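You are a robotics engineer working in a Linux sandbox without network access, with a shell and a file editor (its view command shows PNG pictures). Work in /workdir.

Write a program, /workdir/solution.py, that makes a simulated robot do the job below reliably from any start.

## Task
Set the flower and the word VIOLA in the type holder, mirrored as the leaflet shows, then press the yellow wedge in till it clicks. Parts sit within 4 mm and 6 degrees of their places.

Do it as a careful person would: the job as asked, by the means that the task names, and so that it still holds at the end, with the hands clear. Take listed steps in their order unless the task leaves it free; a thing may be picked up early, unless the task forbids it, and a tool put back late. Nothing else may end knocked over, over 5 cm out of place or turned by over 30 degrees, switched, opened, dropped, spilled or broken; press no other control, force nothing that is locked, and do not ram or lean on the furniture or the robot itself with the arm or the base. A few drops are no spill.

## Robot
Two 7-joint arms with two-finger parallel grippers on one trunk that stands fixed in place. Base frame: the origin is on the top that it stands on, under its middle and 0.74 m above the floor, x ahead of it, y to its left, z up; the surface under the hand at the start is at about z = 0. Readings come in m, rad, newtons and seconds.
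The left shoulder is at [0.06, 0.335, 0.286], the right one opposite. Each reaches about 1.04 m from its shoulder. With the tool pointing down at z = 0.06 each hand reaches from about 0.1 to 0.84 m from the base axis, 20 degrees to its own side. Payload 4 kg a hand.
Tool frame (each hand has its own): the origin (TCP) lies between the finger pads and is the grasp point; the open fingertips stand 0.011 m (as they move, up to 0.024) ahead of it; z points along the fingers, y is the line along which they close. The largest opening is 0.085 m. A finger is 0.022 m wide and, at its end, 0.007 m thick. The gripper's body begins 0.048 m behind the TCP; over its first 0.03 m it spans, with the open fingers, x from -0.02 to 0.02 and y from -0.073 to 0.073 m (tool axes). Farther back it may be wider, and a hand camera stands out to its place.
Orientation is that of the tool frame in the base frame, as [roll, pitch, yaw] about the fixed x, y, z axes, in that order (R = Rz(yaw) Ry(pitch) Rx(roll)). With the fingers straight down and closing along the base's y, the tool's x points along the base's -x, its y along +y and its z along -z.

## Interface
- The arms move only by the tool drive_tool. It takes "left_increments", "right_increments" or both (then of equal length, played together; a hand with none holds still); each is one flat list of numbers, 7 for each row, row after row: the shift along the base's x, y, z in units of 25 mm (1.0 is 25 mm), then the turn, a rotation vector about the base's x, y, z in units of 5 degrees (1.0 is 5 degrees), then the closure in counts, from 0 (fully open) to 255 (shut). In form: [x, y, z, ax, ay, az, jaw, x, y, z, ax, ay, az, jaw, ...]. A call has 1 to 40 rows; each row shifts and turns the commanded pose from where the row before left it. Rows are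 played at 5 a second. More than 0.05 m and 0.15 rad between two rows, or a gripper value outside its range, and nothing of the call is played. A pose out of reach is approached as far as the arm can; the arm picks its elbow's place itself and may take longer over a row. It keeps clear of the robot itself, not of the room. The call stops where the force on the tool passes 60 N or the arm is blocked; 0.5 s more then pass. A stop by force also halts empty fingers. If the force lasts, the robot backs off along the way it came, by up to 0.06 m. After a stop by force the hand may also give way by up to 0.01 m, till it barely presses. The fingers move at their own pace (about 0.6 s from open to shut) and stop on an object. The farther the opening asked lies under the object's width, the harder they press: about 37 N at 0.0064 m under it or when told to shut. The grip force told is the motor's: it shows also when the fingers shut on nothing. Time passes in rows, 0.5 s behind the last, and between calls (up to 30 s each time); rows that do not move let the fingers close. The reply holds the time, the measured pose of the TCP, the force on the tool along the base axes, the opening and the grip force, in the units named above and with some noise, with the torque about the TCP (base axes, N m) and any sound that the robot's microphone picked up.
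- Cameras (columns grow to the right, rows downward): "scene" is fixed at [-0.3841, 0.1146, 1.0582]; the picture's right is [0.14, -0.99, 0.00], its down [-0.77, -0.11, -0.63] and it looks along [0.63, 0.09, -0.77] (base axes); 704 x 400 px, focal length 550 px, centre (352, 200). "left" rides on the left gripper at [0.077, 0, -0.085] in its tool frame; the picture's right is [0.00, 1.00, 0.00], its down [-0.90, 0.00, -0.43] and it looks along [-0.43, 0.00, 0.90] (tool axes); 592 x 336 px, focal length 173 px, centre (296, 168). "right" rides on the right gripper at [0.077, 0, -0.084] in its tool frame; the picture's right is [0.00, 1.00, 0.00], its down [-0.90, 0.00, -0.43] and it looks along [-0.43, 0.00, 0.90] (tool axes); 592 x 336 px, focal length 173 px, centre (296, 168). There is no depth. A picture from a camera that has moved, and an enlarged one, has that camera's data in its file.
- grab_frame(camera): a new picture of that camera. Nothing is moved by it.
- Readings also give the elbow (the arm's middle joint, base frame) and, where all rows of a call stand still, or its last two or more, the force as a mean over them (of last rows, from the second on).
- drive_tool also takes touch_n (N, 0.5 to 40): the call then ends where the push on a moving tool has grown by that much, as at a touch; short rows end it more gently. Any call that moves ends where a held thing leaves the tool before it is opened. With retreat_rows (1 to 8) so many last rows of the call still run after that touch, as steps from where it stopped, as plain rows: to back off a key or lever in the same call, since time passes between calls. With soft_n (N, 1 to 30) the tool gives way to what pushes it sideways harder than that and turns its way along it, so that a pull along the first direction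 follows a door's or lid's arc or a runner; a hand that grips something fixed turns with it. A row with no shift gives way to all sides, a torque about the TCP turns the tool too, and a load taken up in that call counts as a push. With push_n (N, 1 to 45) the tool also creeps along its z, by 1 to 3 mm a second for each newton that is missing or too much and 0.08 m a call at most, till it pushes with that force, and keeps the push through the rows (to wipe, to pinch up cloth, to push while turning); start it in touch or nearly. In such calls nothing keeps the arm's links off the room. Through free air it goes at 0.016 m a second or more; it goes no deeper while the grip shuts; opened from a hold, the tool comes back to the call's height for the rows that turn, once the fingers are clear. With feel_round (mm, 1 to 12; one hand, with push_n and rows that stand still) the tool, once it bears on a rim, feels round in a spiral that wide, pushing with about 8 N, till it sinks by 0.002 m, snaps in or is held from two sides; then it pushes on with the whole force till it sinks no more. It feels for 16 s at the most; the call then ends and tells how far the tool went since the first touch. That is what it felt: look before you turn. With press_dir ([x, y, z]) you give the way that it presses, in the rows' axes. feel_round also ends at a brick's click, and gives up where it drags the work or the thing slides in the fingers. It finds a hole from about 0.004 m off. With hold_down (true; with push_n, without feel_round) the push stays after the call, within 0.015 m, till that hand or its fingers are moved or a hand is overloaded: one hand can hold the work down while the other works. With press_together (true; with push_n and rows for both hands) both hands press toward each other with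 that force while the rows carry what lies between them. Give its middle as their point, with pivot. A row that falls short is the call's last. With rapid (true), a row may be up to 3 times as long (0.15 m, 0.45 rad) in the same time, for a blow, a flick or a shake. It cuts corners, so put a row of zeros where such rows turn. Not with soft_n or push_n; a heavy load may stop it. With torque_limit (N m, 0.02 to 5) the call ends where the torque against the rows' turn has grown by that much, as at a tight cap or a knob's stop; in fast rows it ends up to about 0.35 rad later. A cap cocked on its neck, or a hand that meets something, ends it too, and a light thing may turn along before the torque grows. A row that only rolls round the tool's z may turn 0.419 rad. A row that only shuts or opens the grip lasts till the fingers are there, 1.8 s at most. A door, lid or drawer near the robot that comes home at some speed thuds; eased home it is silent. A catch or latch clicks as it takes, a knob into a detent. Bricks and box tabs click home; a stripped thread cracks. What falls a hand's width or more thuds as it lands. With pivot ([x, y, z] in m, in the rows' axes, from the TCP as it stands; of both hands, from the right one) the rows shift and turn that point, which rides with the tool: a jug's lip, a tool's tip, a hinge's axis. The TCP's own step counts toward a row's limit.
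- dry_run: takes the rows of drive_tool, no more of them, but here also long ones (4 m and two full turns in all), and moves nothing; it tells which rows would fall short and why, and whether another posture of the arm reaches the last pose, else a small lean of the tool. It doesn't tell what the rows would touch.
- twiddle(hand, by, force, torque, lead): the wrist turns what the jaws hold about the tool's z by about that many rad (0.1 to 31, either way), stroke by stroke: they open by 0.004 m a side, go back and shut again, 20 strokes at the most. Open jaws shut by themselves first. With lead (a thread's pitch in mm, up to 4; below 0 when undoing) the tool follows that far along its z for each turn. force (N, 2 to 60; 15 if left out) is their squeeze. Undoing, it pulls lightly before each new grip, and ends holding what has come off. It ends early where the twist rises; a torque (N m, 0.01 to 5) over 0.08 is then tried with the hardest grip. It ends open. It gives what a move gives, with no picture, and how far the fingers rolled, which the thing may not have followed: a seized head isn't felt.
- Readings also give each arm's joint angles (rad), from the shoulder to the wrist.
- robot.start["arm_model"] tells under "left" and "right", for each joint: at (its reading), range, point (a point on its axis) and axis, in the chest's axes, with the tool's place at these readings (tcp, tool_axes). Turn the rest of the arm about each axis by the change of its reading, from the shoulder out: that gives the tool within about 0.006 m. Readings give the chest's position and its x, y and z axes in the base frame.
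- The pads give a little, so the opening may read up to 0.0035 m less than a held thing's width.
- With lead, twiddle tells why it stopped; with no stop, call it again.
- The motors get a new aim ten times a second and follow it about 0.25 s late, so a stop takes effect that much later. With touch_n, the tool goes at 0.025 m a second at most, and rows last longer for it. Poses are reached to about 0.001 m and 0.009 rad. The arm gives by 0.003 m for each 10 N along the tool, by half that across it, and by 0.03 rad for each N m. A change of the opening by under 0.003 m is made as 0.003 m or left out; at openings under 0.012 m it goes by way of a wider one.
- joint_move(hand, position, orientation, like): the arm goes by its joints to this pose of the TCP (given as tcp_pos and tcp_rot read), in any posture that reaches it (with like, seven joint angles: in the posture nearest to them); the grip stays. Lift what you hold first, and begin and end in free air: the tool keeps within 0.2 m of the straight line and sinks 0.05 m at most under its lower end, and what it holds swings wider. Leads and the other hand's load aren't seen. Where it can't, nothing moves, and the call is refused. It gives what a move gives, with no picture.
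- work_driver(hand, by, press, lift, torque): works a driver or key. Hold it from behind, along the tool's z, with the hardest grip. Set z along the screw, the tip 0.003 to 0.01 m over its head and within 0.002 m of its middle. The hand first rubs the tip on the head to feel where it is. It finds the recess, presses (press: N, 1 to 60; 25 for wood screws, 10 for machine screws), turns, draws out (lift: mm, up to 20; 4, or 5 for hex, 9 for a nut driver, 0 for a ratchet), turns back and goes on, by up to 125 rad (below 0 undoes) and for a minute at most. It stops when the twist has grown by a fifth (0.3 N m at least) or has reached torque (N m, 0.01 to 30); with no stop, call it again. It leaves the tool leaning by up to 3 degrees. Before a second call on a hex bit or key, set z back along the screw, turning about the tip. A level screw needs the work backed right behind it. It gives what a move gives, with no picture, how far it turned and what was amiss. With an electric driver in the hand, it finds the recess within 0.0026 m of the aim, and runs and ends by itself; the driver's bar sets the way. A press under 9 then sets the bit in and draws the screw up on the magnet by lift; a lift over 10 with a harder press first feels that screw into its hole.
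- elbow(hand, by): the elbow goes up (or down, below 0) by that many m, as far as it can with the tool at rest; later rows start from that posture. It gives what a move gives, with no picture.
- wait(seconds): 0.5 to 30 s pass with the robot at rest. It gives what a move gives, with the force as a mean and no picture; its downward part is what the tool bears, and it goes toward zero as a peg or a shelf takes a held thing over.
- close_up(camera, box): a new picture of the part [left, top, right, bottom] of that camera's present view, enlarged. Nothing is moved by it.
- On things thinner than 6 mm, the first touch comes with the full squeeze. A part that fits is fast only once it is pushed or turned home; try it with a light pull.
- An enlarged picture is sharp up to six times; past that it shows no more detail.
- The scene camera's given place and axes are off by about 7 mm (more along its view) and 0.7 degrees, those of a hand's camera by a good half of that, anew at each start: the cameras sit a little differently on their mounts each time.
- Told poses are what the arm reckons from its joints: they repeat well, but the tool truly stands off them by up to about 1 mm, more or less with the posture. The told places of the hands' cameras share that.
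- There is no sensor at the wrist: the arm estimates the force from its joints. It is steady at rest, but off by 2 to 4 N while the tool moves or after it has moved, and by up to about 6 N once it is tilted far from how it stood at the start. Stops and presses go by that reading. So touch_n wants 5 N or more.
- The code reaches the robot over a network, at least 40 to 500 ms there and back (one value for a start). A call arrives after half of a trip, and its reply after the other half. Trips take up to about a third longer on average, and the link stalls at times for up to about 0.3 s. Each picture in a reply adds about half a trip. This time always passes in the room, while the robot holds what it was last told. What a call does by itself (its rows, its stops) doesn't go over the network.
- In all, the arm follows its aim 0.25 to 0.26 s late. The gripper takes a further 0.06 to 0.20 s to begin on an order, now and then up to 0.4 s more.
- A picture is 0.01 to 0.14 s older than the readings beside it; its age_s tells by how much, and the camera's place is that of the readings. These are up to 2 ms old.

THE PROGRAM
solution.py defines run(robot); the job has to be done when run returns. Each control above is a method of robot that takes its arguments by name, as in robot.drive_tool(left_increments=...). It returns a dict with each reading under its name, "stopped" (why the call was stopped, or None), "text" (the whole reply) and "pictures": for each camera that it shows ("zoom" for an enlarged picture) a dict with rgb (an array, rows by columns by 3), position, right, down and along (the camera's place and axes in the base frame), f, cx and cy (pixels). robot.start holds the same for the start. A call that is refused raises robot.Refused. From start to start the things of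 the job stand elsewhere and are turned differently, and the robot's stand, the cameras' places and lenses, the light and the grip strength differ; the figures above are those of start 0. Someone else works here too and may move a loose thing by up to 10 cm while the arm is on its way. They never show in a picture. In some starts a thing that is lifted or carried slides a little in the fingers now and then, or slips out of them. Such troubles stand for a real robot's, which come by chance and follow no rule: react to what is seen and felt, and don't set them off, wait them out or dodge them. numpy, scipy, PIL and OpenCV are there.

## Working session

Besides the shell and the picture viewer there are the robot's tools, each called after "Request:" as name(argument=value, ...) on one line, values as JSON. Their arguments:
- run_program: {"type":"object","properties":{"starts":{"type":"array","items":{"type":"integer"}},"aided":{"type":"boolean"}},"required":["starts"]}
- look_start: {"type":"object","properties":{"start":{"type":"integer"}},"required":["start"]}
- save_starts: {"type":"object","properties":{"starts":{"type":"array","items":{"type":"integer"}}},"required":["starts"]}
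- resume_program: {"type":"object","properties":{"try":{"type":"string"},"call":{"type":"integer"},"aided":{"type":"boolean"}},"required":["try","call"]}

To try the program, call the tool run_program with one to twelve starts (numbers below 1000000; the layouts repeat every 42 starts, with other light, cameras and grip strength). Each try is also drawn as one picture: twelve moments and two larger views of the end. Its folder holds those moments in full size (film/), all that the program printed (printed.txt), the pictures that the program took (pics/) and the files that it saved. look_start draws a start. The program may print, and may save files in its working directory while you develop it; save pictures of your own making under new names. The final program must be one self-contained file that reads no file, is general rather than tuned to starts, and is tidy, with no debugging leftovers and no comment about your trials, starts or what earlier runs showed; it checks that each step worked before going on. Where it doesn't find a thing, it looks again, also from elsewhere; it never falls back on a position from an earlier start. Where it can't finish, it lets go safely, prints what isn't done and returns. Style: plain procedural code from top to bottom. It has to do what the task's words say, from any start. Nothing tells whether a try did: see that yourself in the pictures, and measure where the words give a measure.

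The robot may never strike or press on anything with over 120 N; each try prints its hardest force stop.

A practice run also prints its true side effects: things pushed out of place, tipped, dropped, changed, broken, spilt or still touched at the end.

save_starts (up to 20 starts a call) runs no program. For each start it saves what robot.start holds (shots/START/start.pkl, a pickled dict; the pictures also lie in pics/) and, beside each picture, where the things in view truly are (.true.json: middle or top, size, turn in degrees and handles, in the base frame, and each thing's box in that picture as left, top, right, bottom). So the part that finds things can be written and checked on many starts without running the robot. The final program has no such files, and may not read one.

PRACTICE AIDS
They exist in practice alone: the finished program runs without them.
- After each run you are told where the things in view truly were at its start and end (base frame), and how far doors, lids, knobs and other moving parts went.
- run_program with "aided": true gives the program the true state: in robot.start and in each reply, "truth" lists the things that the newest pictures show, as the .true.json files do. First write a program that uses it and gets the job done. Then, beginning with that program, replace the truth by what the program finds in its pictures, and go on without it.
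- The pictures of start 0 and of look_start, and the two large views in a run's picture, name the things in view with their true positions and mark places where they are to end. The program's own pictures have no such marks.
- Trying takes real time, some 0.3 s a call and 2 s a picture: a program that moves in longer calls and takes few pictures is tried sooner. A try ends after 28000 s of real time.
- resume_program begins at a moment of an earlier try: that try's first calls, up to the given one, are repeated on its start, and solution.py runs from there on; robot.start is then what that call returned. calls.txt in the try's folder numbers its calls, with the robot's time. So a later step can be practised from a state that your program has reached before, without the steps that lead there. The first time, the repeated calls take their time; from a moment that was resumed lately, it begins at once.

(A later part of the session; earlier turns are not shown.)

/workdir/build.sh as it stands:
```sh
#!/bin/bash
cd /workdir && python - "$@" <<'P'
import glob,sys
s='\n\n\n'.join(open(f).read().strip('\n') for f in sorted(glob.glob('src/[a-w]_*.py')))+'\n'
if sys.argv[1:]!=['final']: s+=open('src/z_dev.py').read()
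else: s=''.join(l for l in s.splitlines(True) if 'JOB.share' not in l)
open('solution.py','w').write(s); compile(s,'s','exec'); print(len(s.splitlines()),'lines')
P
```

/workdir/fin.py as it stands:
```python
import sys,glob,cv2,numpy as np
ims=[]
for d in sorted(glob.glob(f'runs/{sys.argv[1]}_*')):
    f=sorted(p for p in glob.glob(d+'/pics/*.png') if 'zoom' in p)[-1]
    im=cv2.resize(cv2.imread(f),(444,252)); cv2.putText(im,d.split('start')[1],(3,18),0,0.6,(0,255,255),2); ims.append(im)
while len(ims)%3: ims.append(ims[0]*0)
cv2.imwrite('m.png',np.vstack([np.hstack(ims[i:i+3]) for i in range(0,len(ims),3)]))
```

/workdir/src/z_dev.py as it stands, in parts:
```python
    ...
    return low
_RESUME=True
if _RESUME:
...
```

```bash
cd /workdir; sed -i 's/^_RESUME=True/_RESUME=False/' src/z_dev.py; ./build.sh final; awk 'length>120' solution.py; grep -niE 'truth|dbg|pickle|open\(' solution.py; cp solution.py /tmp/solution_final_v6.py; rm -rf /tmp/src_bak10; cp -r src /tmp/src_bak10; diff /tmp/solution_final_v5.py solution.py | grep '^>'
```

```text
1544 lines
>     A held part is carried low, so that it does not bounce far if it falls.
>     costs, firsts, lasts = np.linalg.norm(vias - start, axis=1) + np.linalg.norm(vias - goal, axis=1), [], []
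>     if JOB.held:
>         costs += 10 * link_frames(hand, vias)[:, 7, 2, 3]
>     for via in vias[np.argsort(costs)]:
> def scan(view, reach=0.7, wanted=lambda point: True):
>     """Look closely at each thing in a wide picture, up to a reach from the holder, that is not yet accounted for."""
>         if wanted(point) and apart(JOB.holder, pose_of(position=point))[0] < reach:
>             scan(view, wanted=lambda point: on_map(JOB.to_tall, point) > 0 and (view.hand == 'right' or point[1] > 0))
>     """Find a part whose place is not known: from where the hand is, then from the lookouts, last far and wide."""
>     views = ((view, reach) for reach in (0.7, np.inf) for view in lookouts())
>         view, reach = next(views, (None, 0))
>         scan(view, reach)
```

Request:
run_program(starts=[2076,2077,2078,2079,2080,2081,2082,2083,2084,2085,2086,2087])

```text
start 2076: the program ran to its end; ended at 473 s after 255 calls; force stops 0; side effects: none; picture: runs/067_start2076/film.png
truly, at the start (base frame, m): type holder middle [0.377, -0.077, 0.014], turned -172.0 degrees; flower block middle [0.291, -0.229, 0.013], turned -148.0 degrees; letter v block middle [0.316, 0.188, 0.013], turned 58.0 degrees; letter i block middle [0.18, 0.056, 0.013], turned -144.0 degrees; letter o block middle [0.239, 0.056, 0.013], turned -118.0 degrees; letter l block middle [0.437, 0.122, 0.013], turned -168.0 degrees; letter a block middle [0.069, -0.066, 0.013], turned 85.0 degrees; yellow wedge middle [0.385, 0.182, 0.008], turned 40.0 degrees; leaflet middle [0.597, -0.055, 0.133], turned -90.0 degrees; letter f block middle [0.228, -0.23, 0.013], turned -96.0 degrees; letter t block middle [0.228, 0.19, 0.013], turned -86.0 degrees
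truly, at the end (base frame, m): type holder middle [0.377, -0.077, 0.014], turned -172.0 degrees; flower block middle [0.321, -0.085, 0.029], turned -172.0 degrees; letter v block middle [0.342, -0.082, 0.029], turned -172.0 degrees; letter i block middle [0.359, -0.08, 0.029], turned -172.0 degrees; letter o block middle [0.376, -0.078, 0.029], turned -172.0 degrees; letter l block middle [0.396, -0.075, 0.029], turned -172.0 degrees; letter a block middle [0.415, -0.072, 0.029], turned -172.0 degrees; yellow wedge middle [0.435, -0.069, 0.031], turned -171.0 degrees
The wedge slipped out of the fingers and is sought again.
The line is set and the wedge has clicked.

start 2077: the program ran to its end; ended at 372 s after 208 calls; force stops 0; side effects: none; picture: runs/067_start2077/film.png
truly, at the start (base frame, m): type holder middle [0.242, -0.079, 0.014], turned 99.0 degrees; flower block middle [0.123, -0.133, 0.013], turned 94.0 degrees; letter v block middle [0.186, 0.066, 0.013], turned -86.0 degrees; letter i block middle [0.364, -0.114, 0.013], turned 138.0 degrees; letter o block middle [0.332, -0.064, 0.013], turned 100.0 degrees; letter l block middle [0.343, -0.227, 0.013], turned 82.0 degrees; letter a block middle [0.145, -0.014, 0.013], turned -125.0 degrees; yellow wedge middle [0.379, -0.01, 0.008], turned 108.0 degrees; leaflet middle [0.567, -0.111, 0.133], turned -80.0 degrees; letter t block middle [0.228, 0.09, 0.013], turned -86.0 degrees; letter f block middle [0.228, -0.33, 0.013], turned -96.0 degrees
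truly, at the end (base frame, m): type holder middle [0.242, -0.079, 0.014], turned 99.0 degrees; flower block middle [0.234, -0.023, 0.029], turned 99.0 degrees; letter v block middle [0.237, -0.045, 0.029], turned 99.0 degrees; letter i block middle [0.24, -0.061, 0.029], turned 98.0 degrees; letter o block middle [0.242, -0.078, 0.029], turned 98.0 degrees; letter l block middle [0.245, -0.098, 0.029], turned 98.0 degrees; letter a block middle [0.248, -0.117, 0.029], turned 98.0 degrees; yellow wedge middle [0.251, -0.138, 0.031], turned 99.0 degrees
The line is set and the wedge has clicked.

start 2078: the program ran to its end; ended at 376 s after 229 calls; force stops 0; side effects: none; picture: runs/067_start2078/film.png
truly, at the start (base frame, m): type holder middle [0.173, -0.177, 0.014], turned -95.0 degrees; flower block middle [0.222, -0.009, 0.013], turned 32.0 degrees; letter v block middle [0.289, -0.202, 0.013], turned 161.0 degrees; letter i block middle [0.084, -0.03, 0.013], turned -77.0 degrees; letter o block middle [0.161, -0.006, 0.013], turned -107.0 degrees; letter l block middle [0.065, -0.117, 0.013], turned -71.0 degrees; letter a block middle [0.308, -0.15, 0.013], turned 76.0 degrees; yellow wedge middle [0.297, -0.262, 0.008], turned 22.0 degrees; leaflet middle [0.503, -0.263, 0.133], turned -95.0 degrees; letter f block middle [0.178, -0.38, 0.013], turned -96.0 degrees
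truly, at the end (base frame, m): type holder middle [0.173, -0.177, 0.014], turned -95.0 degrees; flower block middle [0.167, -0.234, 0.029], turned -95.0 degrees; letter v block middle [0.17, -0.212, 0.029], turned -95.0 degrees; letter i block middle [0.171, -0.196, 0.029], turned 85.0 degrees; letter o block middle [0.173, -0.178, 0.029], turned -95.0 degrees; letter l block middle [0.174, -0.158, 0.029], turned -95.0 degrees; letter a block middle [0.176, -0.139, 0.029], turned -95.0 degrees; yellow wedge middle [0.178, -0.119, 0.031], turned 85.0 degrees
The line is set and the wedge has clicked.

start 2079: the program ran to its end; ended at 369 s after 205 calls; force stops 0; side effects: none; picture: runs/067_start2079/film.png
truly, at the start (base frame, m): type holder middle [0.263, -0.137, 0.014], turned -93.0 degrees; flower block middle [0.438, -0.097, 0.013], turned 0.0 degrees; letter v block middle [0.148, 0.16, 0.013], turned 81.0 degrees; letter i block middle [0.39, -0.259, 0.013], turned -131.0 degrees; letter o block middle [0.193, 0.002, 0.013], turned -97.0 degrees; letter l block middle [0.393, -0.205, 0.013], turned -47.0 degrees; letter a block middle [0.185, -0.074, 0.013], turned -77.0 degrees; yellow wedge middle [0.332, 0.2, 0.008], turned -175.0 degrees; letter t block middle [0.228, 0.09, 0.013], turned -86.0 degrees; leaflet middle [0.644, -0.043, 0.133], turned -88.0 degrees; letter f block middle [0.228, -0.33, 0.013], turned -96.0 degrees
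truly, at the end (base frame, m): type holder middle [0.263, -0.137, 0.014], turned -93.0 degrees; flower block middle [0.26, -0.193, 0.029], turned -93.0 degrees; letter v block middle [0.261, -0.172, 0.029], turned -93.0 degrees; letter i block middle [0.262, -0.155, 0.029], turned -93.0 degrees; letter o block middle [0.263, -0.138, 0.029], turned -93.0 degrees; letter l block middle [0.264, -0.118, 0.029], turned -93.0 degrees; letter a block middle [0.265, -0.099, 0.029], turned -93.0 degrees; yellow wedge middle [0.267, -0.078, 0.031], turned -92.0 degrees
The line is set and the wedge has clicked.

start 2080: the program ran to its end; ended at 332 s after 211 calls; force stops 0; side effects: none; picture: runs/067_start2080/film.png
truly, at the start (base frame, m): type holder middle [0.295, 0.08, 0.014], turned -64.0 degrees; flower block middle [0.381, 0.319, 0.013], turned 156.0 degrees; letter v block middle [0.509, 0.218, 0.013], turned 102.0 degrees; letter i block middle [0.512, 0.346, 0.013], turned -121.0 degrees; letter o block middle [0.444, 0.181, 0.013], turned 67.0 degrees; letter l block middle [0.331, 0.28, 0.013], turned -45.0 degrees; letter a block middle [0.395, 0.126, 0.013], turned 92.0 degrees; yellow wedge middle [0.186, 0.322, 0.008], turned -116.0 degrees; letter t block middle [0.437, 0.397, 0.013], turned -131.0 degrees; leaflet middle [0.598, 0.05, 0.133], turned -132.0 degrees; letter f block middle [0.14, 0.1, 0.013], turned -141.0 degrees
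truly, at the end (base frame, m): type holder middle [0.295, 0.08, 0.014], turned -64.0 degrees; flower block middle [0.32, 0.029, 0.029], turned -64.0 degrees; letter v block middle [0.31, 0.048, 0.029], turned -64.0 degrees; letter i block middle [0.303, 0.063, 0.029], turned 116.0 degrees; letter o block middle [0.296, 0.079, 0.029], turned 116.0 degrees; letter l block middle [0.287, 0.097, 0.029], turned -64.0 degrees; letter a block middle [0.278, 0.114, 0.029], turned -64.0 degrees; yellow wedge middle [0.269, 0.133, 0.031], turned 115.0 degrees
The line is set and the wedge has clicked.

start 2081: the program ran to its end; ended at 576 s after 288 calls; force stops 0; side effects: none; picture: runs/067_start2081/film.png
truly, at the start (base frame, m): type holder middle [0.283, -0.116, 0.014], turned 94.0 degrees; flower block middle [0.182, -0.276, 0.013], turned -172.0 degrees; letter v block middle [0.387, -0.172, 0.013], turned 78.0 degrees; letter i block middle [0.392, -0.119, 0.013], turned 168.0 degrees; letter o block middle [0.122, -0.005, 0.013], turned 157.0 degrees; letter l block middle [0.346, -0.347, 0.013], turned 179.0 degrees; letter a block middle [0.177, -0.224, 0.013], turned -13.0 degrees; yellow wedge middle [0.429, -0.015, 0.008], turned -117.0 degrees; letter t block middle [0.228, 0.09, 0.013], turned -86.0 degrees; leaflet middle [0.643, -0.153, 0.133], turned -92.0 degrees; letter f block middle [0.228, -0.33, 0.013], turned -96.0 degrees
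truly, at the end (base frame, m): type holder middle [0.283, -0.116, 0.014], turned 94.0 degrees; flower block middle [0.278, -0.06, 0.029], turned 94.0 degrees; letter v block middle [0.28, -0.081, 0.029], turned 94.0 degrees; letter i block middle [0.281, -0.098, 0.029], turned -86.0 degrees; letter o block middle [0.283, -0.115, 0.029], turned 94.0 degrees; letter l block middle [0.284, -0.135, 0.029], turned 94.0 degrees; letter a block middle [0.285, -0.155, 0.029], turned 93.0 degrees; yellow wedge middle [0.286, -0.175, 0.031], turned 94.0 degrees
The line is set and the wedge has clicked.

start 2082: the program ran to its end; ended at 330 s after 210 calls; force stops 0; side effects: none; picture: runs/067_start2082/film.png
truly, at the start (base frame, m): type holder middle [0.314, 0.283, 0.014], turned -129.0 degrees; flower block middle [0.202, 0.349, 0.013], turned 67.0 degrees; letter v block middle [0.263, 0.438, 0.013], turned 123.0 degrees; letter i block middle [0.402, 0.205, 0.013], turned 53.0 degrees; letter o block middle [0.307, 0.14, 0.013], turned 154.0 degrees; letter l block middle [0.299, 0.399, 0.013], turned -93.0 degrees; letter a block middle [0.171, 0.166, 0.013], turned 68.0 degrees; yellow wedge middle [0.351, 0.192, 0.008], turned 136.0 degrees; letter t block middle [0.437, 0.398, 0.013], turned -131.0 degrees; leaflet middle [0.602, 0.003, 0.133], turned -142.0 degrees; letter f block middle [0.14, 0.1, 0.013], turned -141.0 degrees
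truly, at the end (base frame, m): type holder middle [0.314, 0.283, 0.014], turned -129.0 degrees; flower block middle [0.279, 0.239, 0.029], turned -129.0 degrees; letter v block middle [0.292, 0.256, 0.029], turned -129.0 degrees; letter i block middle [0.302, 0.269, 0.029], turned 51.0 degrees; letter o block middle [0.314, 0.282, 0.029], turned -129.0 degrees; letter l block middle [0.327, 0.298, 0.029], turned -130.0 degrees; letter a block middle [0.339, 0.313, 0.029], turned -129.0 degrees; yellow wedge middle [0.352, 0.329, 0.031], turned 51.0 degrees
The line is set and the wedge has clicked.

start 2083: the program ran to its end; ended at 377 s after 253 calls; force stops 0; side effects: none; picture: runs/067_start2083/film.png
truly, at the start (base frame, m): type holder middle [0.179, 0.001, 0.014], turned 174.0 degrees; flower block middle [0.249, -0.215, 0.013], turned 72.0 degrees; letter v block middle [0.243, 0.121, 0.013], turned -26.0 degrees; letter i block middle [0.255, -0.086, 0.013], turned -130.0 degrees; letter o block middle [0.28, -0.147, 0.013], turned 118.0 degrees; letter l block middle [0.209, -0.116, 0.013], turned 167.0 degrees; letter a block middle [0.174, -0.216, 0.013], turned -164.0 degrees; yellow wedge middle [0.321, 0.15, 0.008], turned -34.0 degrees; leaflet middle [0.566, -0.133, 0.133], turned -81.0 degrees; letter f block middle [0.178, -0.28, 0.013], turned -96.0 degrees; letter t block middle [0.178, 0.14, 0.013], turned -86.0 degrees
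truly, at the end (base frame, m): type holder middle [0.179, 0.001, 0.014], turned 174.0 degrees; flower block middle [0.123, 0.007, 0.029], turned 175.0 degrees; letter v block middle [0.144, 0.004, 0.029], turned 175.0 degrees; letter i block middle [0.161, 0.003, 0.029], turned 175.0 degrees; letter o block middle [0.178, 0.001, 0.029], turned 175.0 degrees; letter l block middle [0.198, 0.0, 0.029], turned 175.0 degrees; letter a block middle [0.217, -0.002, 0.029], turned 175.0 degrees; yellow wedge middle [0.238, -0.005, 0.031], turned 174.0 degrees
The line is set and the wedge has clicked.

start 2084: the program ran to its end; ended at 388 s after 207 calls; force stops 0; side effects: none; picture: runs/067_start2084/film.png
truly, at the start (base frame, m): type holder middle [0.219, -0.062, 0.014], turned -94.0 degrees; flower block middle [0.312, -0.048, 0.013], turned -40.0 degrees; letter v block middle [0.225, 0.12, 0.013], turned 162.0 degrees; letter i block middle [-0.022, -0.168, 0.013], turned 111.0 degrees; letter o block middle [0.123, 0.033, 0.013], turned 110.0 degrees; letter l block middle [0.116, -0.069, 0.013], turned -156.0 degrees; letter a block middle [0.279, -0.194, 0.013], turned 3.0 degrees; yellow wedge middle [0.321, 0.075, 0.008], turned 77.0 degrees; leaflet middle [0.542, -0.075, 0.133], turned -104.0 degrees; letter t block middle [0.178, 0.14, 0.013], turned -86.0 degrees
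truly, at the end (base frame, m): type holder middle [0.219, -0.062, 0.014], turned -94.0 degrees; flower block middle [0.215, -0.118, 0.029], turned -94.0 degrees; letter v block middle [0.217, -0.097, 0.029], turned -94.0 degrees; letter i block middle [0.218, -0.08, 0.029], turned 86.0 degrees; letter o block middle [0.219, -0.063, 0.029], turned 86.0 degrees; letter l block middle [0.221, -0.043, 0.029], turned -94.0 degrees; letter a block middle [0.222, -0.023, 0.029], turned -94.0 degrees; yellow wedge middle [0.223, -0.003, 0.031], turned -94.0 degrees
The line is set and the wedge has clicked.

start 2085: the program ran to its end; ended at 370 s after 228 calls; force stops 0; side effects: none; picture: runs/067_start2085/film.png
truly, at the start (base frame, m): type holder middle [0.339, 0.273, 0.014], turned -146.0 degrees; flower block middle [0.189, 0.334, 0.013], turned -21.0 degrees; letter v block middle [0.244, 0.306, 0.013], turned 93.0 degrees; letter i block middle [0.133, -0.042, 0.013], turned -7.0 degrees; letter o block middle [0.164, 0.266, 0.013], turned -15.0 degrees; letter l block middle [0.378, 0.159, 0.013], turned 124.0 degrees; letter a block middle [0.243, 0.164, 0.013], turned -125.0 degrees; yellow wedge middle [0.123, 0.164, 0.008], turned -117.0 degrees; leaflet middle [0.49, 0.003, 0.133], turned -144.0 degrees; letter t block middle [0.437, 0.398, 0.013], turned -131.0 degrees; letter f block middle [0.14, 0.1, 0.013], turned -141.0 degrees
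truly, at the end (base frame, m): type holder middle [0.339, 0.273, 0.014], turned -146.0 degrees; flower block middle [0.293, 0.241, 0.029], turned -146.0 degrees; letter v block middle [0.31, 0.253, 0.029], turned -146.0 degrees; letter i block middle [0.324, 0.263, 0.029], turned 35.0 degrees; letter o block middle [0.338, 0.273, 0.029], turned 34.0 degrees; letter l block middle [0.355, 0.284, 0.029], turned -146.0 degrees; letter a block middle [0.371, 0.295, 0.029], turned -145.0 degrees; yellow wedge middle [0.388, 0.307, 0.031], turned -145.0 degrees
The O slipped out of the fingers and is sought again.
The line is set and the wedge has clicked.

start 2086: the program ran to its end; ended at 410 s after 248 calls; force stops 0; side effects: none; picture: runs/067_start2086/film.png
truly, at the start (base frame, m): type holder middle [0.203, 0.154, 0.014], turned -98.0 degrees; flower block middle [0.309, 0.194, 0.013], turned -147.0 degrees; letter v block middle [0.314, 0.139, 0.013], turned 125.0 degrees; letter i block middle [0.234, -0.075, 0.013], turned -177.0 degrees; letter o block middle [0.181, 0.438, 0.013], turned 81.0 degrees; letter l block middle [0.117, 0.157, 0.013], turned 85.0 degrees; yellow wedge middle [0.068, 0.139, 0.008], turned -84.0 degrees; leaflet middle [0.505, 0.252, 0.133], turned -92.0 degrees; letter f block middle [0.178, -0.03, 0.013], turned -96.0 degrees; letter t block middle [0.178, 0.39, 0.013], turned -86.0 degrees
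truly, at the end (base frame, m): type holder middle [0.203, 0.154, 0.014], turned -98.0 degrees; flower block middle [0.195, 0.098, 0.029], turned -98.0 degrees; letter v block middle [0.198, 0.119, 0.029], turned -98.0 degrees; letter i block middle [0.2, 0.136, 0.029], turned -98.0 degrees; letter o block middle [0.203, 0.153, 0.029], turned -98.0 degrees; letter l block middle [0.205, 0.173, 0.029], turned -98.0 degrees; letter a block middle [0.208, 0.192, 0.029], turned -98.0 degrees; yellow wedge middle [0.21, 0.212, 0.031], turned 82.0 degrees
The line is set and the wedge has clicked.

start 2087: the program ran to its end; ended at 333 s after 238 calls; force stops 0; side effects: none; picture: runs/067_start2087/film.png
truly, at the start (base frame, m): type holder middle [0.275, 0.501, 0.014], turned -24.0 degrees; flower block middle [0.28, 0.202, 0.013], turned -122.0 degrees; letter v block middle [0.248, 0.095, 0.013], turned -92.0 degrees; letter i block middle [0.161, 0.022, 0.013], turned 72.0 degrees; letter o block middle [0.176, 0.155, 0.013], turned -151.0 degrees; letter l block middle [0.423, 0.191, 0.013], turned -68.0 degrees; letter a block middle [0.09, 0.084, 0.013], turned 11.0 degrees; yellow wedge middle [0.293, 0.384, 0.008], turned -76.0 degrees; leaflet middle [0.584, 0.052, 0.133], turned -89.0 degrees; letter f block middle [0.178, -0.03, 0.013], turned -96.0 degrees; letter t block middle [0.178, 0.39, 0.013], turned -86.0 degrees
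truly, at the end (base frame, m): type holder middle [0.275, 0.501, 0.014], turned -24.0 degrees; flower block middle [0.326, 0.478, 0.029], turned -24.0 degrees; letter v block middle [0.307, 0.486, 0.029], turned -24.0 degrees; letter i block middle [0.292, 0.493, 0.029], turned 156.0 degrees; letter o block middle [0.276, 0.5, 0.029], turned 156.0 degrees; letter l block middle [0.257, 0.508, 0.029], turned -25.0 degrees; letter a block middle [0.239, 0.517, 0.029], turned -24.0 degrees; yellow wedge middle [0.221, 0.525, 0.031], turned 156.0 degrees
The V slipped out of the fingers and is sought again.
The line is set and the wedge has clicked.
```

```bash
cd /workdir; python fin.py 067
```

```text
(no output)
```

View /workdir/m.png

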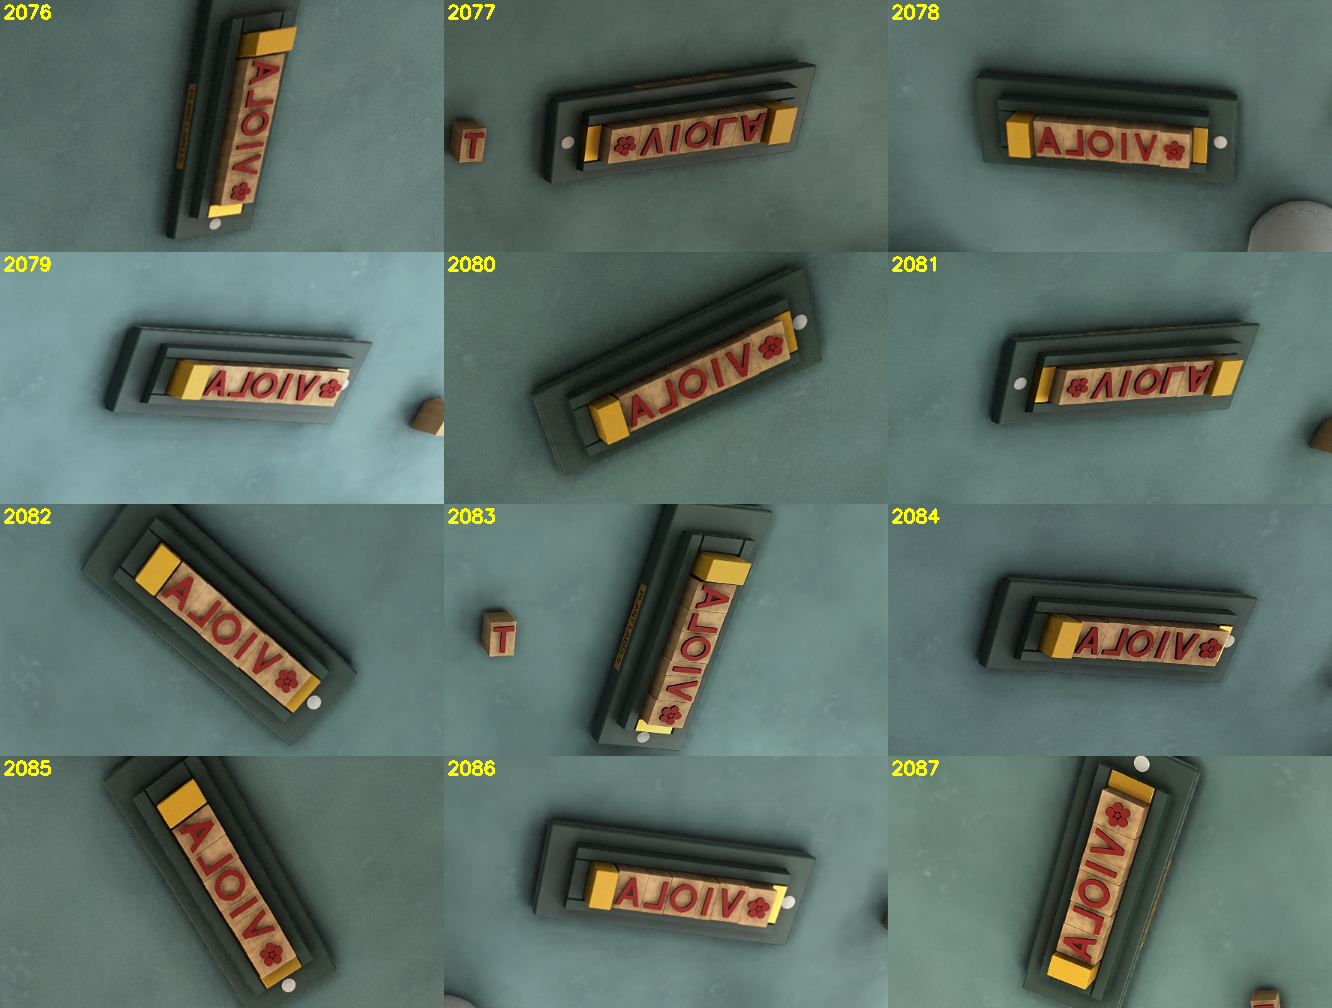

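Request:
run_program(starts=[2088,2089,2090,2091,2092,2093,2094,2095,2096,2097,2098,2099])

```text
start 2088: the program ran to its end; ended at 346 s after 227 calls; force stops 0; side effects: none; picture: runs/068_start2088/film.png
truly, at the start (base frame, m): type holder middle [0.166, -0.128, 0.014], turned -106.0 degrees; flower block middle [0.291, -0.047, 0.013], turned -17.0 degrees; letter v block middle [0.304, -0.221, 0.013], turned 116.0 degrees; letter i block middle [0.334, -0.143, 0.013], turned 92.0 degrees; letter o block middle [0.036, -0.245, 0.013], turned -169.0 degrees; letter l block middle [0.288, -0.138, 0.013], turned -124.0 degrees; letter a block middle [0.234, -0.31, 0.013], turned 15.0 degrees; yellow wedge middle [0.252, 0.066, 0.008], turned -109.0 degrees; leaflet middle [0.535, -0.095, 0.133], turned -103.0 degrees
truly, at the end (base frame, m): type holder middle [0.166, -0.128, 0.014], turned -106.0 degrees; flower block middle [0.151, -0.182, 0.029], turned -106.0 degrees; letter v block middle [0.157, -0.162, 0.029], turned -106.0 degrees; letter i block middle [0.162, -0.146, 0.029], turned -106.0 degrees; letter o block middle [0.167, -0.129, 0.029], turned -106.0 degrees; letter l block middle [0.172, -0.11, 0.029], turned -106.0 degrees; letter a block middle [0.177, -0.091, 0.029], turned -106.0 degrees; yellow wedge middle [0.183, -0.071, 0.031], turned 75.0 degrees
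The line is set and the wedge has clicked.

start 2089: the program ran to its end; ended at 360 s after 230 calls; force stops 0; side effects: none; picture: runs/068_start2089/film.png
truly, at the start (base frame, m): type holder middle [0.223, 0.022, 0.014], turned -108.0 degrees; flower block middle [0.306, 0.246, 0.013], turned -91.0 degrees; letter v block middle [0.293, 0.18, 0.013], turned -106.0 degrees; letter i block middle [0.37, 0.202, 0.013], turned 86.0 degrees; letter o block middle [0.45, 0.279, 0.013], turned 139.0 degrees; letter l block middle [0.325, -0.069, 0.013], turned 153.0 degrees; letter a block middle [0.398, 0.031, 0.013], turned -22.0 degrees; yellow wedge middle [0.309, -0.216, 0.008], turned 17.0 degrees; leaflet middle [0.583, -0.047, 0.133], turned -93.0 degrees; letter f block middle [0.228, -0.13, 0.013], turned -96.0 degrees; letter t block middle [0.228, 0.29, 0.013], turned -86.0 degrees
truly, at the end (base frame, m): type holder middle [0.223, 0.022, 0.014], turned -108.0 degrees; flower block middle [0.205, -0.031, 0.029], turned -108.0 degrees; letter v block middle [0.212, -0.011, 0.029], turned -108.0 degrees; letter i block middle [0.217, 0.005, 0.029], turned 72.0 degrees; letter o block middle [0.222, 0.022, 0.029], turned 72.0 degrees; letter l block middle [0.228, 0.041, 0.029], turned -109.0 degrees; letter a block middle [0.234, 0.059, 0.029], turned -108.0 degrees; yellow wedge middle [0.241, 0.079, 0.031], turned 72.0 degrees
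The line is set and the wedge has clicked.

start 2090: the program ran to its end; ended at 299 s after 206 calls; force stops 0; side effects: none; picture: runs/068_start2090/film.png
truly, at the start (base frame, m): type holder middle [0.284, 0.237, 0.014], turned -126.0 degrees; flower block middle [0.552, 0.389, 0.013], turned -110.0 degrees; letter v block middle [0.421, 0.185, 0.013], turned 144.0 degrees; letter i block middle [0.357, 0.106, 0.013], turned -165.0 degrees; letter o block middle [0.223, 0.099, 0.013], turned 127.0 degrees; letter l block middle [0.092, 0.162, 0.013], turned -130.0 degrees; letter a block middle [0.363, 0.168, 0.013], turned 135.0 degrees; yellow wedge middle [0.503, 0.333, 0.008], turned 91.0 degrees; leaflet middle [0.57, 0.03, 0.133], turned -122.0 degrees; letter f block middle [0.14, 0.1, 0.013], turned -141.0 degrees; letter t block middle [0.437, 0.397, 0.013], turned -131.0 degrees
truly, at the end (base frame, m): type holder middle [0.284, 0.237, 0.014], turned -126.0 degrees; flower block middle [0.25, 0.192, 0.029], turned -126.0 degrees; letter v block middle [0.263, 0.209, 0.029], turned -126.0 degrees; letter i block middle [0.273, 0.223, 0.029], turned -126.0 degrees; letter o block middle [0.283, 0.237, 0.029], turned 54.0 degrees; letter l block middle [0.295, 0.253, 0.029], turned -126.0 degrees; letter a block middle [0.307, 0.269, 0.029], turned -127.0 degrees; yellow wedge middle [0.319, 0.285, 0.031], turned -126.0 degrees
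The line is set and the wedge has clicked.

start 2091: the program ran to its end; ended at 345 s after 205 calls; force stops 0; side effects: none; picture: runs/068_start2091/film.png
truly, at the start (base frame, m): type holder middle [0.306, 0.363, 0.014], turned -37.0 degrees; flower block middle [0.256, 0.133, 0.013], turned -81.0 degrees; letter v block middle [0.423, 0.268, 0.013], turned -126.0 degrees; letter i block middle [0.255, 0.291, 0.013], turned 2.0 degrees; letter o block middle [0.412, 0.191, 0.013], turned -126.0 degrees; letter l block middle [0.134, 0.229, 0.013], turned 19.0 degrees; letter a block middle [0.345, 0.17, 0.013], turned -40.0 degrees; yellow wedge middle [0.494, 0.331, 0.008], turned -142.0 degrees; letter t block middle [0.437, 0.397, 0.013], turned -131.0 degrees; leaflet middle [0.638, 0.054, 0.133], turned -137.0 degrees; letter f block middle [0.14, 0.1, 0.013], turned -141.0 degrees
truly, at the end (base frame, m): type holder middle [0.306, 0.362, 0.014], turned -37.0 degrees; flower block middle [0.35, 0.328, 0.029], turned -37.0 degrees; letter v block middle [0.334, 0.342, 0.029], turned -37.0 degrees; letter i block middle [0.32, 0.351, 0.029], turned -37.0 degrees; letter o block middle [0.306, 0.362, 0.029], turned -37.0 degrees; letter l block middle [0.29, 0.374, 0.029], turned -35.0 degrees; letter a block middle [0.275, 0.386, 0.029], turned -35.0 degrees; yellow wedge middle [0.258, 0.398, 0.031], turned -37.0 degrees
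The line is set and the wedge has clicked.

start 2092: the program ran to its end; ended at 320 s after 223 calls; force stops 0; side effects: none; picture: runs/068_start2092/film.png
truly, at the start (base frame, m): type holder middle [0.296, 0.242, 0.014], turned -135.0 degrees; flower block middle [0.272, 0.435, 0.013], turned -177.0 degrees; letter v block middle [0.221, 0.298, 0.013], turned -166.0 degrees; letter i block middle [0.398, 0.227, 0.013], turned 179.0 degrees; letter o block middle [0.508, 0.374, 0.013], turned -136.0 degrees; letter l block middle [0.394, 0.168, 0.013], turned -116.0 degrees; letter a block middle [0.246, 0.352, 0.013], turned 164.0 degrees; yellow wedge middle [0.483, 0.202, 0.008], turned -160.0 degrees; leaflet middle [0.594, 0.039, 0.133], turned -144.0 degrees; letter t block middle [0.437, 0.397, 0.013], turned -131.0 degrees; letter f block middle [0.14, 0.1, 0.013], turned -141.0 degrees
truly, at the end (base frame, m): type holder middle [0.296, 0.242, 0.014], turned -135.0 degrees; flower block middle [0.256, 0.202, 0.029], turned -135.0 degrees; letter v block middle [0.271, 0.217, 0.029], turned -135.0 degrees; letter i block middle [0.283, 0.228, 0.029], turned -135.0 degrees; letter o block middle [0.295, 0.241, 0.029], turned -135.0 degrees; letter l block middle [0.309, 0.255, 0.029], turned -135.0 degrees; letter a block middle [0.323, 0.269, 0.029], turned -135.0 degrees; yellow wedge middle [0.337, 0.284, 0.031], turned 45.0 degrees
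The line is set and the wedge has clicked.

start 2093: the program ran to its end; ended at 459 s after 229 calls; force stops 0; side effects: none; picture: runs/068_start2093/film.png
truly, at the start (base frame, m): type holder middle [0.238, -0.12, 0.014], turned -90.0 degrees; flower block middle [0.353, -0.03, 0.013], turned 60.0 degrees; letter v block middle [0.308, 0.182, 0.013], turned -69.0 degrees; letter i block middle [0.268, -0.269, 0.013], turned 115.0 degrees; letter o block middle [0.08, -0.105, 0.013], turned 13.0 degrees; letter l block middle [0.148, -0.158, 0.013], turned -12.0 degrees; letter a block middle [0.164, -0.248, 0.013], turned -108.0 degrees; yellow wedge middle [0.37, -0.19, 0.008], turned 83.0 degrees; leaflet middle [0.597, -0.049, 0.133], turned -88.0 degrees; letter f block middle [0.228, -0.33, 0.013], turned -96.0 degrees; letter t block middle [0.228, 0.09, 0.013], turned -86.0 degrees
truly, at the end (base frame, m): type holder middle [0.238, -0.12, 0.014], turned -90.0 degrees; flower block middle [0.238, -0.176, 0.029], turned -90.0 degrees; letter v block middle [0.238, -0.155, 0.029], turned -90.0 degrees; letter i block middle [0.238, -0.138, 0.029], turned 90.0 degrees; letter o block middle [0.238, -0.121, 0.029], turned 90.0 degrees; letter l block middle [0.238, -0.101, 0.029], turned -90.0 degrees; letter a block middle [0.238, -0.082, 0.029], turned -90.0 degrees; yellow wedge middle [0.238, -0.061, 0.031], turned -90.0 degrees
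The line is set and the wedge has clicked.

start 2094: the program ran to its end; ended at 402 s after 228 calls; force stops 0; side effects: none; picture: runs/068_start2094/film.png
truly, at the start (base frame, m): type holder middle [0.346, -0.053, 0.014], turned -165.0 degrees; flower block middle [0.207, 0.083, 0.013], turned 23.0 degrees; letter v block middle [0.097, 0.117, 0.013], turned 174.0 degrees; letter i block middle [0.251, 0.079, 0.013], turned -3.0 degrees; letter o block middle [0.181, -0.077, 0.013], turned 82.0 degrees; letter l block middle [0.357, -0.171, 0.013], turned -70.0 degrees; letter a block middle [0.163, -0.149, 0.013], turned -92.0 degrees; yellow wedge middle [0.398, 0.146, 0.008], turned -176.0 degrees; letter t block middle [0.228, 0.19, 0.013], turned -86.0 degrees; letter f block middle [0.228, -0.23, 0.013], turned -96.0 degrees; leaflet middle [0.629, -0.005, 0.133], turned -89.0 degrees
truly, at the end (base frame, m): type holder middle [0.346, -0.053, 0.014], turned -165.0 degrees; flower block middle [0.291, -0.067, 0.029], turned -165.0 degrees; letter v block middle [0.312, -0.062, 0.029], turned -165.0 degrees; letter i block middle [0.328, -0.058, 0.029], turned 15.0 degrees; letter o block middle [0.345, -0.054, 0.029], turned 15.0 degrees; letter l block middle [0.364, -0.049, 0.029], turned -165.0 degrees; letter a block middle [0.383, -0.044, 0.029], turned -165.0 degrees; yellow wedge middle [0.403, -0.038, 0.031], turned 15.0 degrees
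The line is set and the wedge has clicked.

start 2095: the program ran to its end; ended at 321 s after 214 calls; force stops 0; side effects: none; picture: runs/068_start2095/film.png
truly, at the start (base frame, m): type holder middle [0.183, -0.04, 0.014], turned -155.0 degrees; flower block middle [0.338, -0.074, 0.013], turned 120.0 degrees; letter v block middle [0.149, 0.1, 0.013], turned -83.0 degrees; letter i block middle [0.234, -0.139, 0.013], turned -95.0 degrees; letter o block middle [0.261, 0.145, 0.013], turned -41.0 degrees; letter l block middle [0.21, -0.268, 0.013], turned -86.0 degrees; letter a block middle [0.292, -0.227, 0.013], turned 62.0 degrees; yellow wedge middle [0.319, 0.11, 0.008], turned 165.0 degrees; leaflet middle [0.584, 0.016, 0.133], turned -96.0 degrees; letter t block middle [0.228, 0.19, 0.013], turned -86.0 degrees; letter f block middle [0.228, -0.23, 0.013], turned -96.0 degrees
truly, at the end (base frame, m): type holder middle [0.183, -0.04, 0.014], turned -155.0 degrees; flower block middle [0.132, -0.063, 0.029], turned -155.0 degrees; letter v block middle [0.152, -0.054, 0.029], turned -155.0 degrees; letter i block middle [0.166, -0.047, 0.029], turned -155.0 degrees; letter o block middle [0.182, -0.04, 0.029], turned 25.0 degrees; letter l block middle [0.201, -0.032, 0.029], turned -155.0 degrees; letter a block middle [0.218, -0.023, 0.029], turned -155.0 degrees; yellow wedge middle [0.237, -0.015, 0.031], turned -155.0 degrees
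The line is set and the wedge has clicked.

start 2096: the program ran to its end; ended at 364 s after 234 calls; force stops 0; side effects: none; picture: runs/068_start2096/film.png
truly, at the start (base frame, m): type holder middle [0.244, 0.022, 0.014], turned -88.0 degrees; flower block middle [0.28, 0.197, 0.013], turned -44.0 degrees; letter v block middle [0.068, 0.14, 0.013], turned 106.0 degrees; letter i block middle [0.4, 0.015, 0.013], turned 127.0 degrees; letter o block middle [0.378, 0.13, 0.013], turned 175.0 degrees; letter l block middle [0.182, -0.128, 0.013], turned -160.0 degrees; letter a block middle [0.286, -0.146, 0.013], turned 116.0 degrees; yellow wedge middle [0.124, 0.005, 0.008], turned 15.0 degrees; leaflet middle [0.561, -0.008, 0.133], turned -82.0 degrees; letter f block middle [0.228, -0.23, 0.013], turned -96.0 degrees; letter t block middle [0.228, 0.19, 0.013], turned -86.0 degrees
truly, at the end (base frame, m): type holder middle [0.244, 0.022, 0.014], turned -88.0 degrees; flower block middle [0.246, -0.034, 0.029], turned -88.0 degrees; letter v block middle [0.245, -0.013, 0.029], turned -88.0 degrees; letter i block middle [0.245, 0.004, 0.029], turned 92.0 degrees; letter o block middle [0.244, 0.021, 0.029], turned -88.0 degrees; letter l block middle [0.244, 0.042, 0.029], turned -88.0 degrees; letter a block middle [0.243, 0.061, 0.029], turned -88.0 degrees; yellow wedge middle [0.242, 0.081, 0.031], turned 92.0 degrees
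The line is set and the wedge has clicked.

start 2097: the program ran to its end; ended at 365 s after 214 calls; force stops 0; side effects: none; picture: runs/068_start2097/film.png
truly, at the start (base frame, m): type holder middle [0.209, 0.082, 0.014], turned -59.0 degrees; flower block middle [0.353, 0.145, 0.013], turned 153.0 degrees; letter v block middle [0.375, 0.207, 0.013], turned -45.0 degrees; letter i block middle [0.052, 0.211, 0.013], turned -112.0 degrees; letter o block middle [0.282, 0.234, 0.013], turned 176.0 degrees; letter l block middle [0.258, -0.215, 0.013], turned -174.0 degrees; letter a block middle [0.394, 0.007, 0.013], turned 127.0 degrees; yellow wedge middle [0.375, 0.082, 0.008], turned -40.0 degrees; leaflet middle [0.603, 0.205, 0.133], turned -84.0 degrees; letter f block middle [0.228, -0.13, 0.013], turned -96.0 degrees; letter t block middle [0.228, 0.29, 0.013], turned -86.0 degrees
truly, at the end (base frame, m): type holder middle [0.209, 0.082, 0.014], turned -59.0 degrees; flower block middle [0.237, 0.033, 0.029], turned -59.0 degrees; letter v block middle [0.226, 0.052, 0.029], turned -59.0 degrees; letter i block middle [0.218, 0.066, 0.029], turned 121.0 degrees; letter o block middle [0.209, 0.081, 0.029], turned 121.0 degrees; letter l block middle [0.199, 0.098, 0.029], turned -59.0 degrees; letter a block middle [0.189, 0.115, 0.029], turned -59.0 degrees; yellow wedge middle [0.178, 0.133, 0.031], turned 121.0 degrees
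The line is set and the wedge has clicked.

start 2098: the program ran to its end; ended at 338 s after 215 calls; force stops 0; side effects: none; picture: runs/068_start2098/film.png
truly, at the start (base frame, m): type holder middle [0.238, -0.12, 0.014], turned -90.0 degrees; flower block middle [0.368, -0.135, 0.013], turned 30.0 degrees; letter v block middle [0.334, -0.068, 0.013], turned -100.0 degrees; letter i block middle [0.407, -0.379, 0.013], turned 119.0 degrees; letter o block middle [0.299, 0.152, 0.013], turned -66.0 degrees; letter l block middle [0.408, 0.021, 0.013], turned -17.0 degrees; letter a block middle [0.167, -0.142, 0.013], turned -111.0 degrees; yellow wedge middle [0.333, -0.206, 0.008], turned -136.0 degrees; leaflet middle [0.56, -0.122, 0.133], turned -86.0 degrees; letter t block middle [0.228, 0.09, 0.013], turned -86.0 degrees; letter f block middle [0.228, -0.33, 0.013], turned -96.0 degrees
truly, at the end (base frame, m): type holder middle [0.238, -0.12, 0.014], turned -90.0 degrees; flower block middle [0.238, -0.176, 0.029], turned -90.0 degrees; letter v block middle [0.238, -0.155, 0.029], turned -90.0 degrees; letter i block middle [0.238, -0.138, 0.029], turned 90.0 degrees; letter o block middle [0.238, -0.121, 0.029], turned -90.0 degrees; letter l block middle [0.238, -0.101, 0.029], turned -90.0 degrees; letter a block middle [0.238, -0.081, 0.029], turned -90.0 degrees; yellow wedge middle [0.238, -0.061, 0.031], turned -90.0 degrees
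The line is set and the wedge has clicked.

start 2099: the program ran to its end; ended at 330 s after 209 calls; force stops 0; side effects: none; picture: runs/068_start2099/film.png
truly, at the start (base frame, m): type holder middle [0.419, -0.028, 0.014], turned 177.0 degrees; flower block middle [0.183, -0.105, 0.013], turned -76.0 degrees; letter v block middle [0.311, 0.217, 0.013], turned 141.0 degrees; letter i block middle [0.263, -0.125, 0.013], turned -56.0 degrees; letter o block middle [0.189, -0.164, 0.013], turned 97.0 degrees; letter l block middle [0.19, 0.005, 0.013], turned 54.0 degrees; letter a block middle [0.269, -0.025, 0.013], turned 118.0 degrees; yellow wedge middle [0.297, 0.086, 0.008], turned -158.0 degrees; letter f block middle [0.228, -0.23, 0.013], turned -96.0 degrees; leaflet middle [0.651, -0.02, 0.133], turned -91.0 degrees; letter t block middle [0.228, 0.19, 0.013], turned -86.0 degrees
truly, at the end (base frame, m): type holder middle [0.419, -0.028, 0.014], turned 177.0 degrees; flower block middle [0.362, -0.025, 0.029], turned 177.0 degrees; letter v block middle [0.384, -0.026, 0.029], turned 177.0 degrees; letter i block middle [0.4, -0.027, 0.029], turned -3.0 degrees; letter o block middle [0.418, -0.029, 0.029], turned 177.0 degrees; letter l block middle [0.438, -0.03, 0.029], turned 177.0 degrees; letter a block middle [0.457, -0.03, 0.029], turned 177.0 degrees; yellow wedge middle [0.478, -0.032, 0.031], turned -3.0 degrees
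The line is set and the wedge has clicked.
```

```bash
cd /workdir && cmp solution.py /tmp/solution_final_v6.py && echo same && python3 -c "import ast;ast.parse(open('solution.py').read());print('parses')" && wc -l solution.py && grep -nE "open\(|truth|pickle|imwrite|\.save\(" solution.py; sed -n 1,25p solution.py
```

```text
same
parses
1544 solution.py
"""Sets the flower and the word VIOLA in the type holder, mirrored, and locks the line with the wedge.

The hand cameras are calibrated on their own finger pads and survey the table. Then one part after
the other is taken, measured in the hand, lowered into the channel and slid up to its neighbour.
A part that cannot go there in one move (it lies on its side, as the wedge does, or no grip suits
both places) is first set down on a free spot of the table and taken again. A part that has slipped
out of the fingers or was moved is sought anew, also on the holder, and goes the same way.

Poses are 4 x 4 matrices and lengths are in metres. The holder's x points to its white dot and its
y to the top of the letters. A part's frame lies in the middle of its body and, once the part is
set, has the holder's axes.
"""
from functools import lru_cache
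from itertools import product
from types import SimpleNamespace

import cv2
import numpy as np
from scipy import ndimage
from scipy.spatial import ConvexHull
from scipy.spatial.transform import Rotation

MM, DEG = 0.001, np.pi / 180
UP = np.array([0.0, 0.0, 1.0])
```

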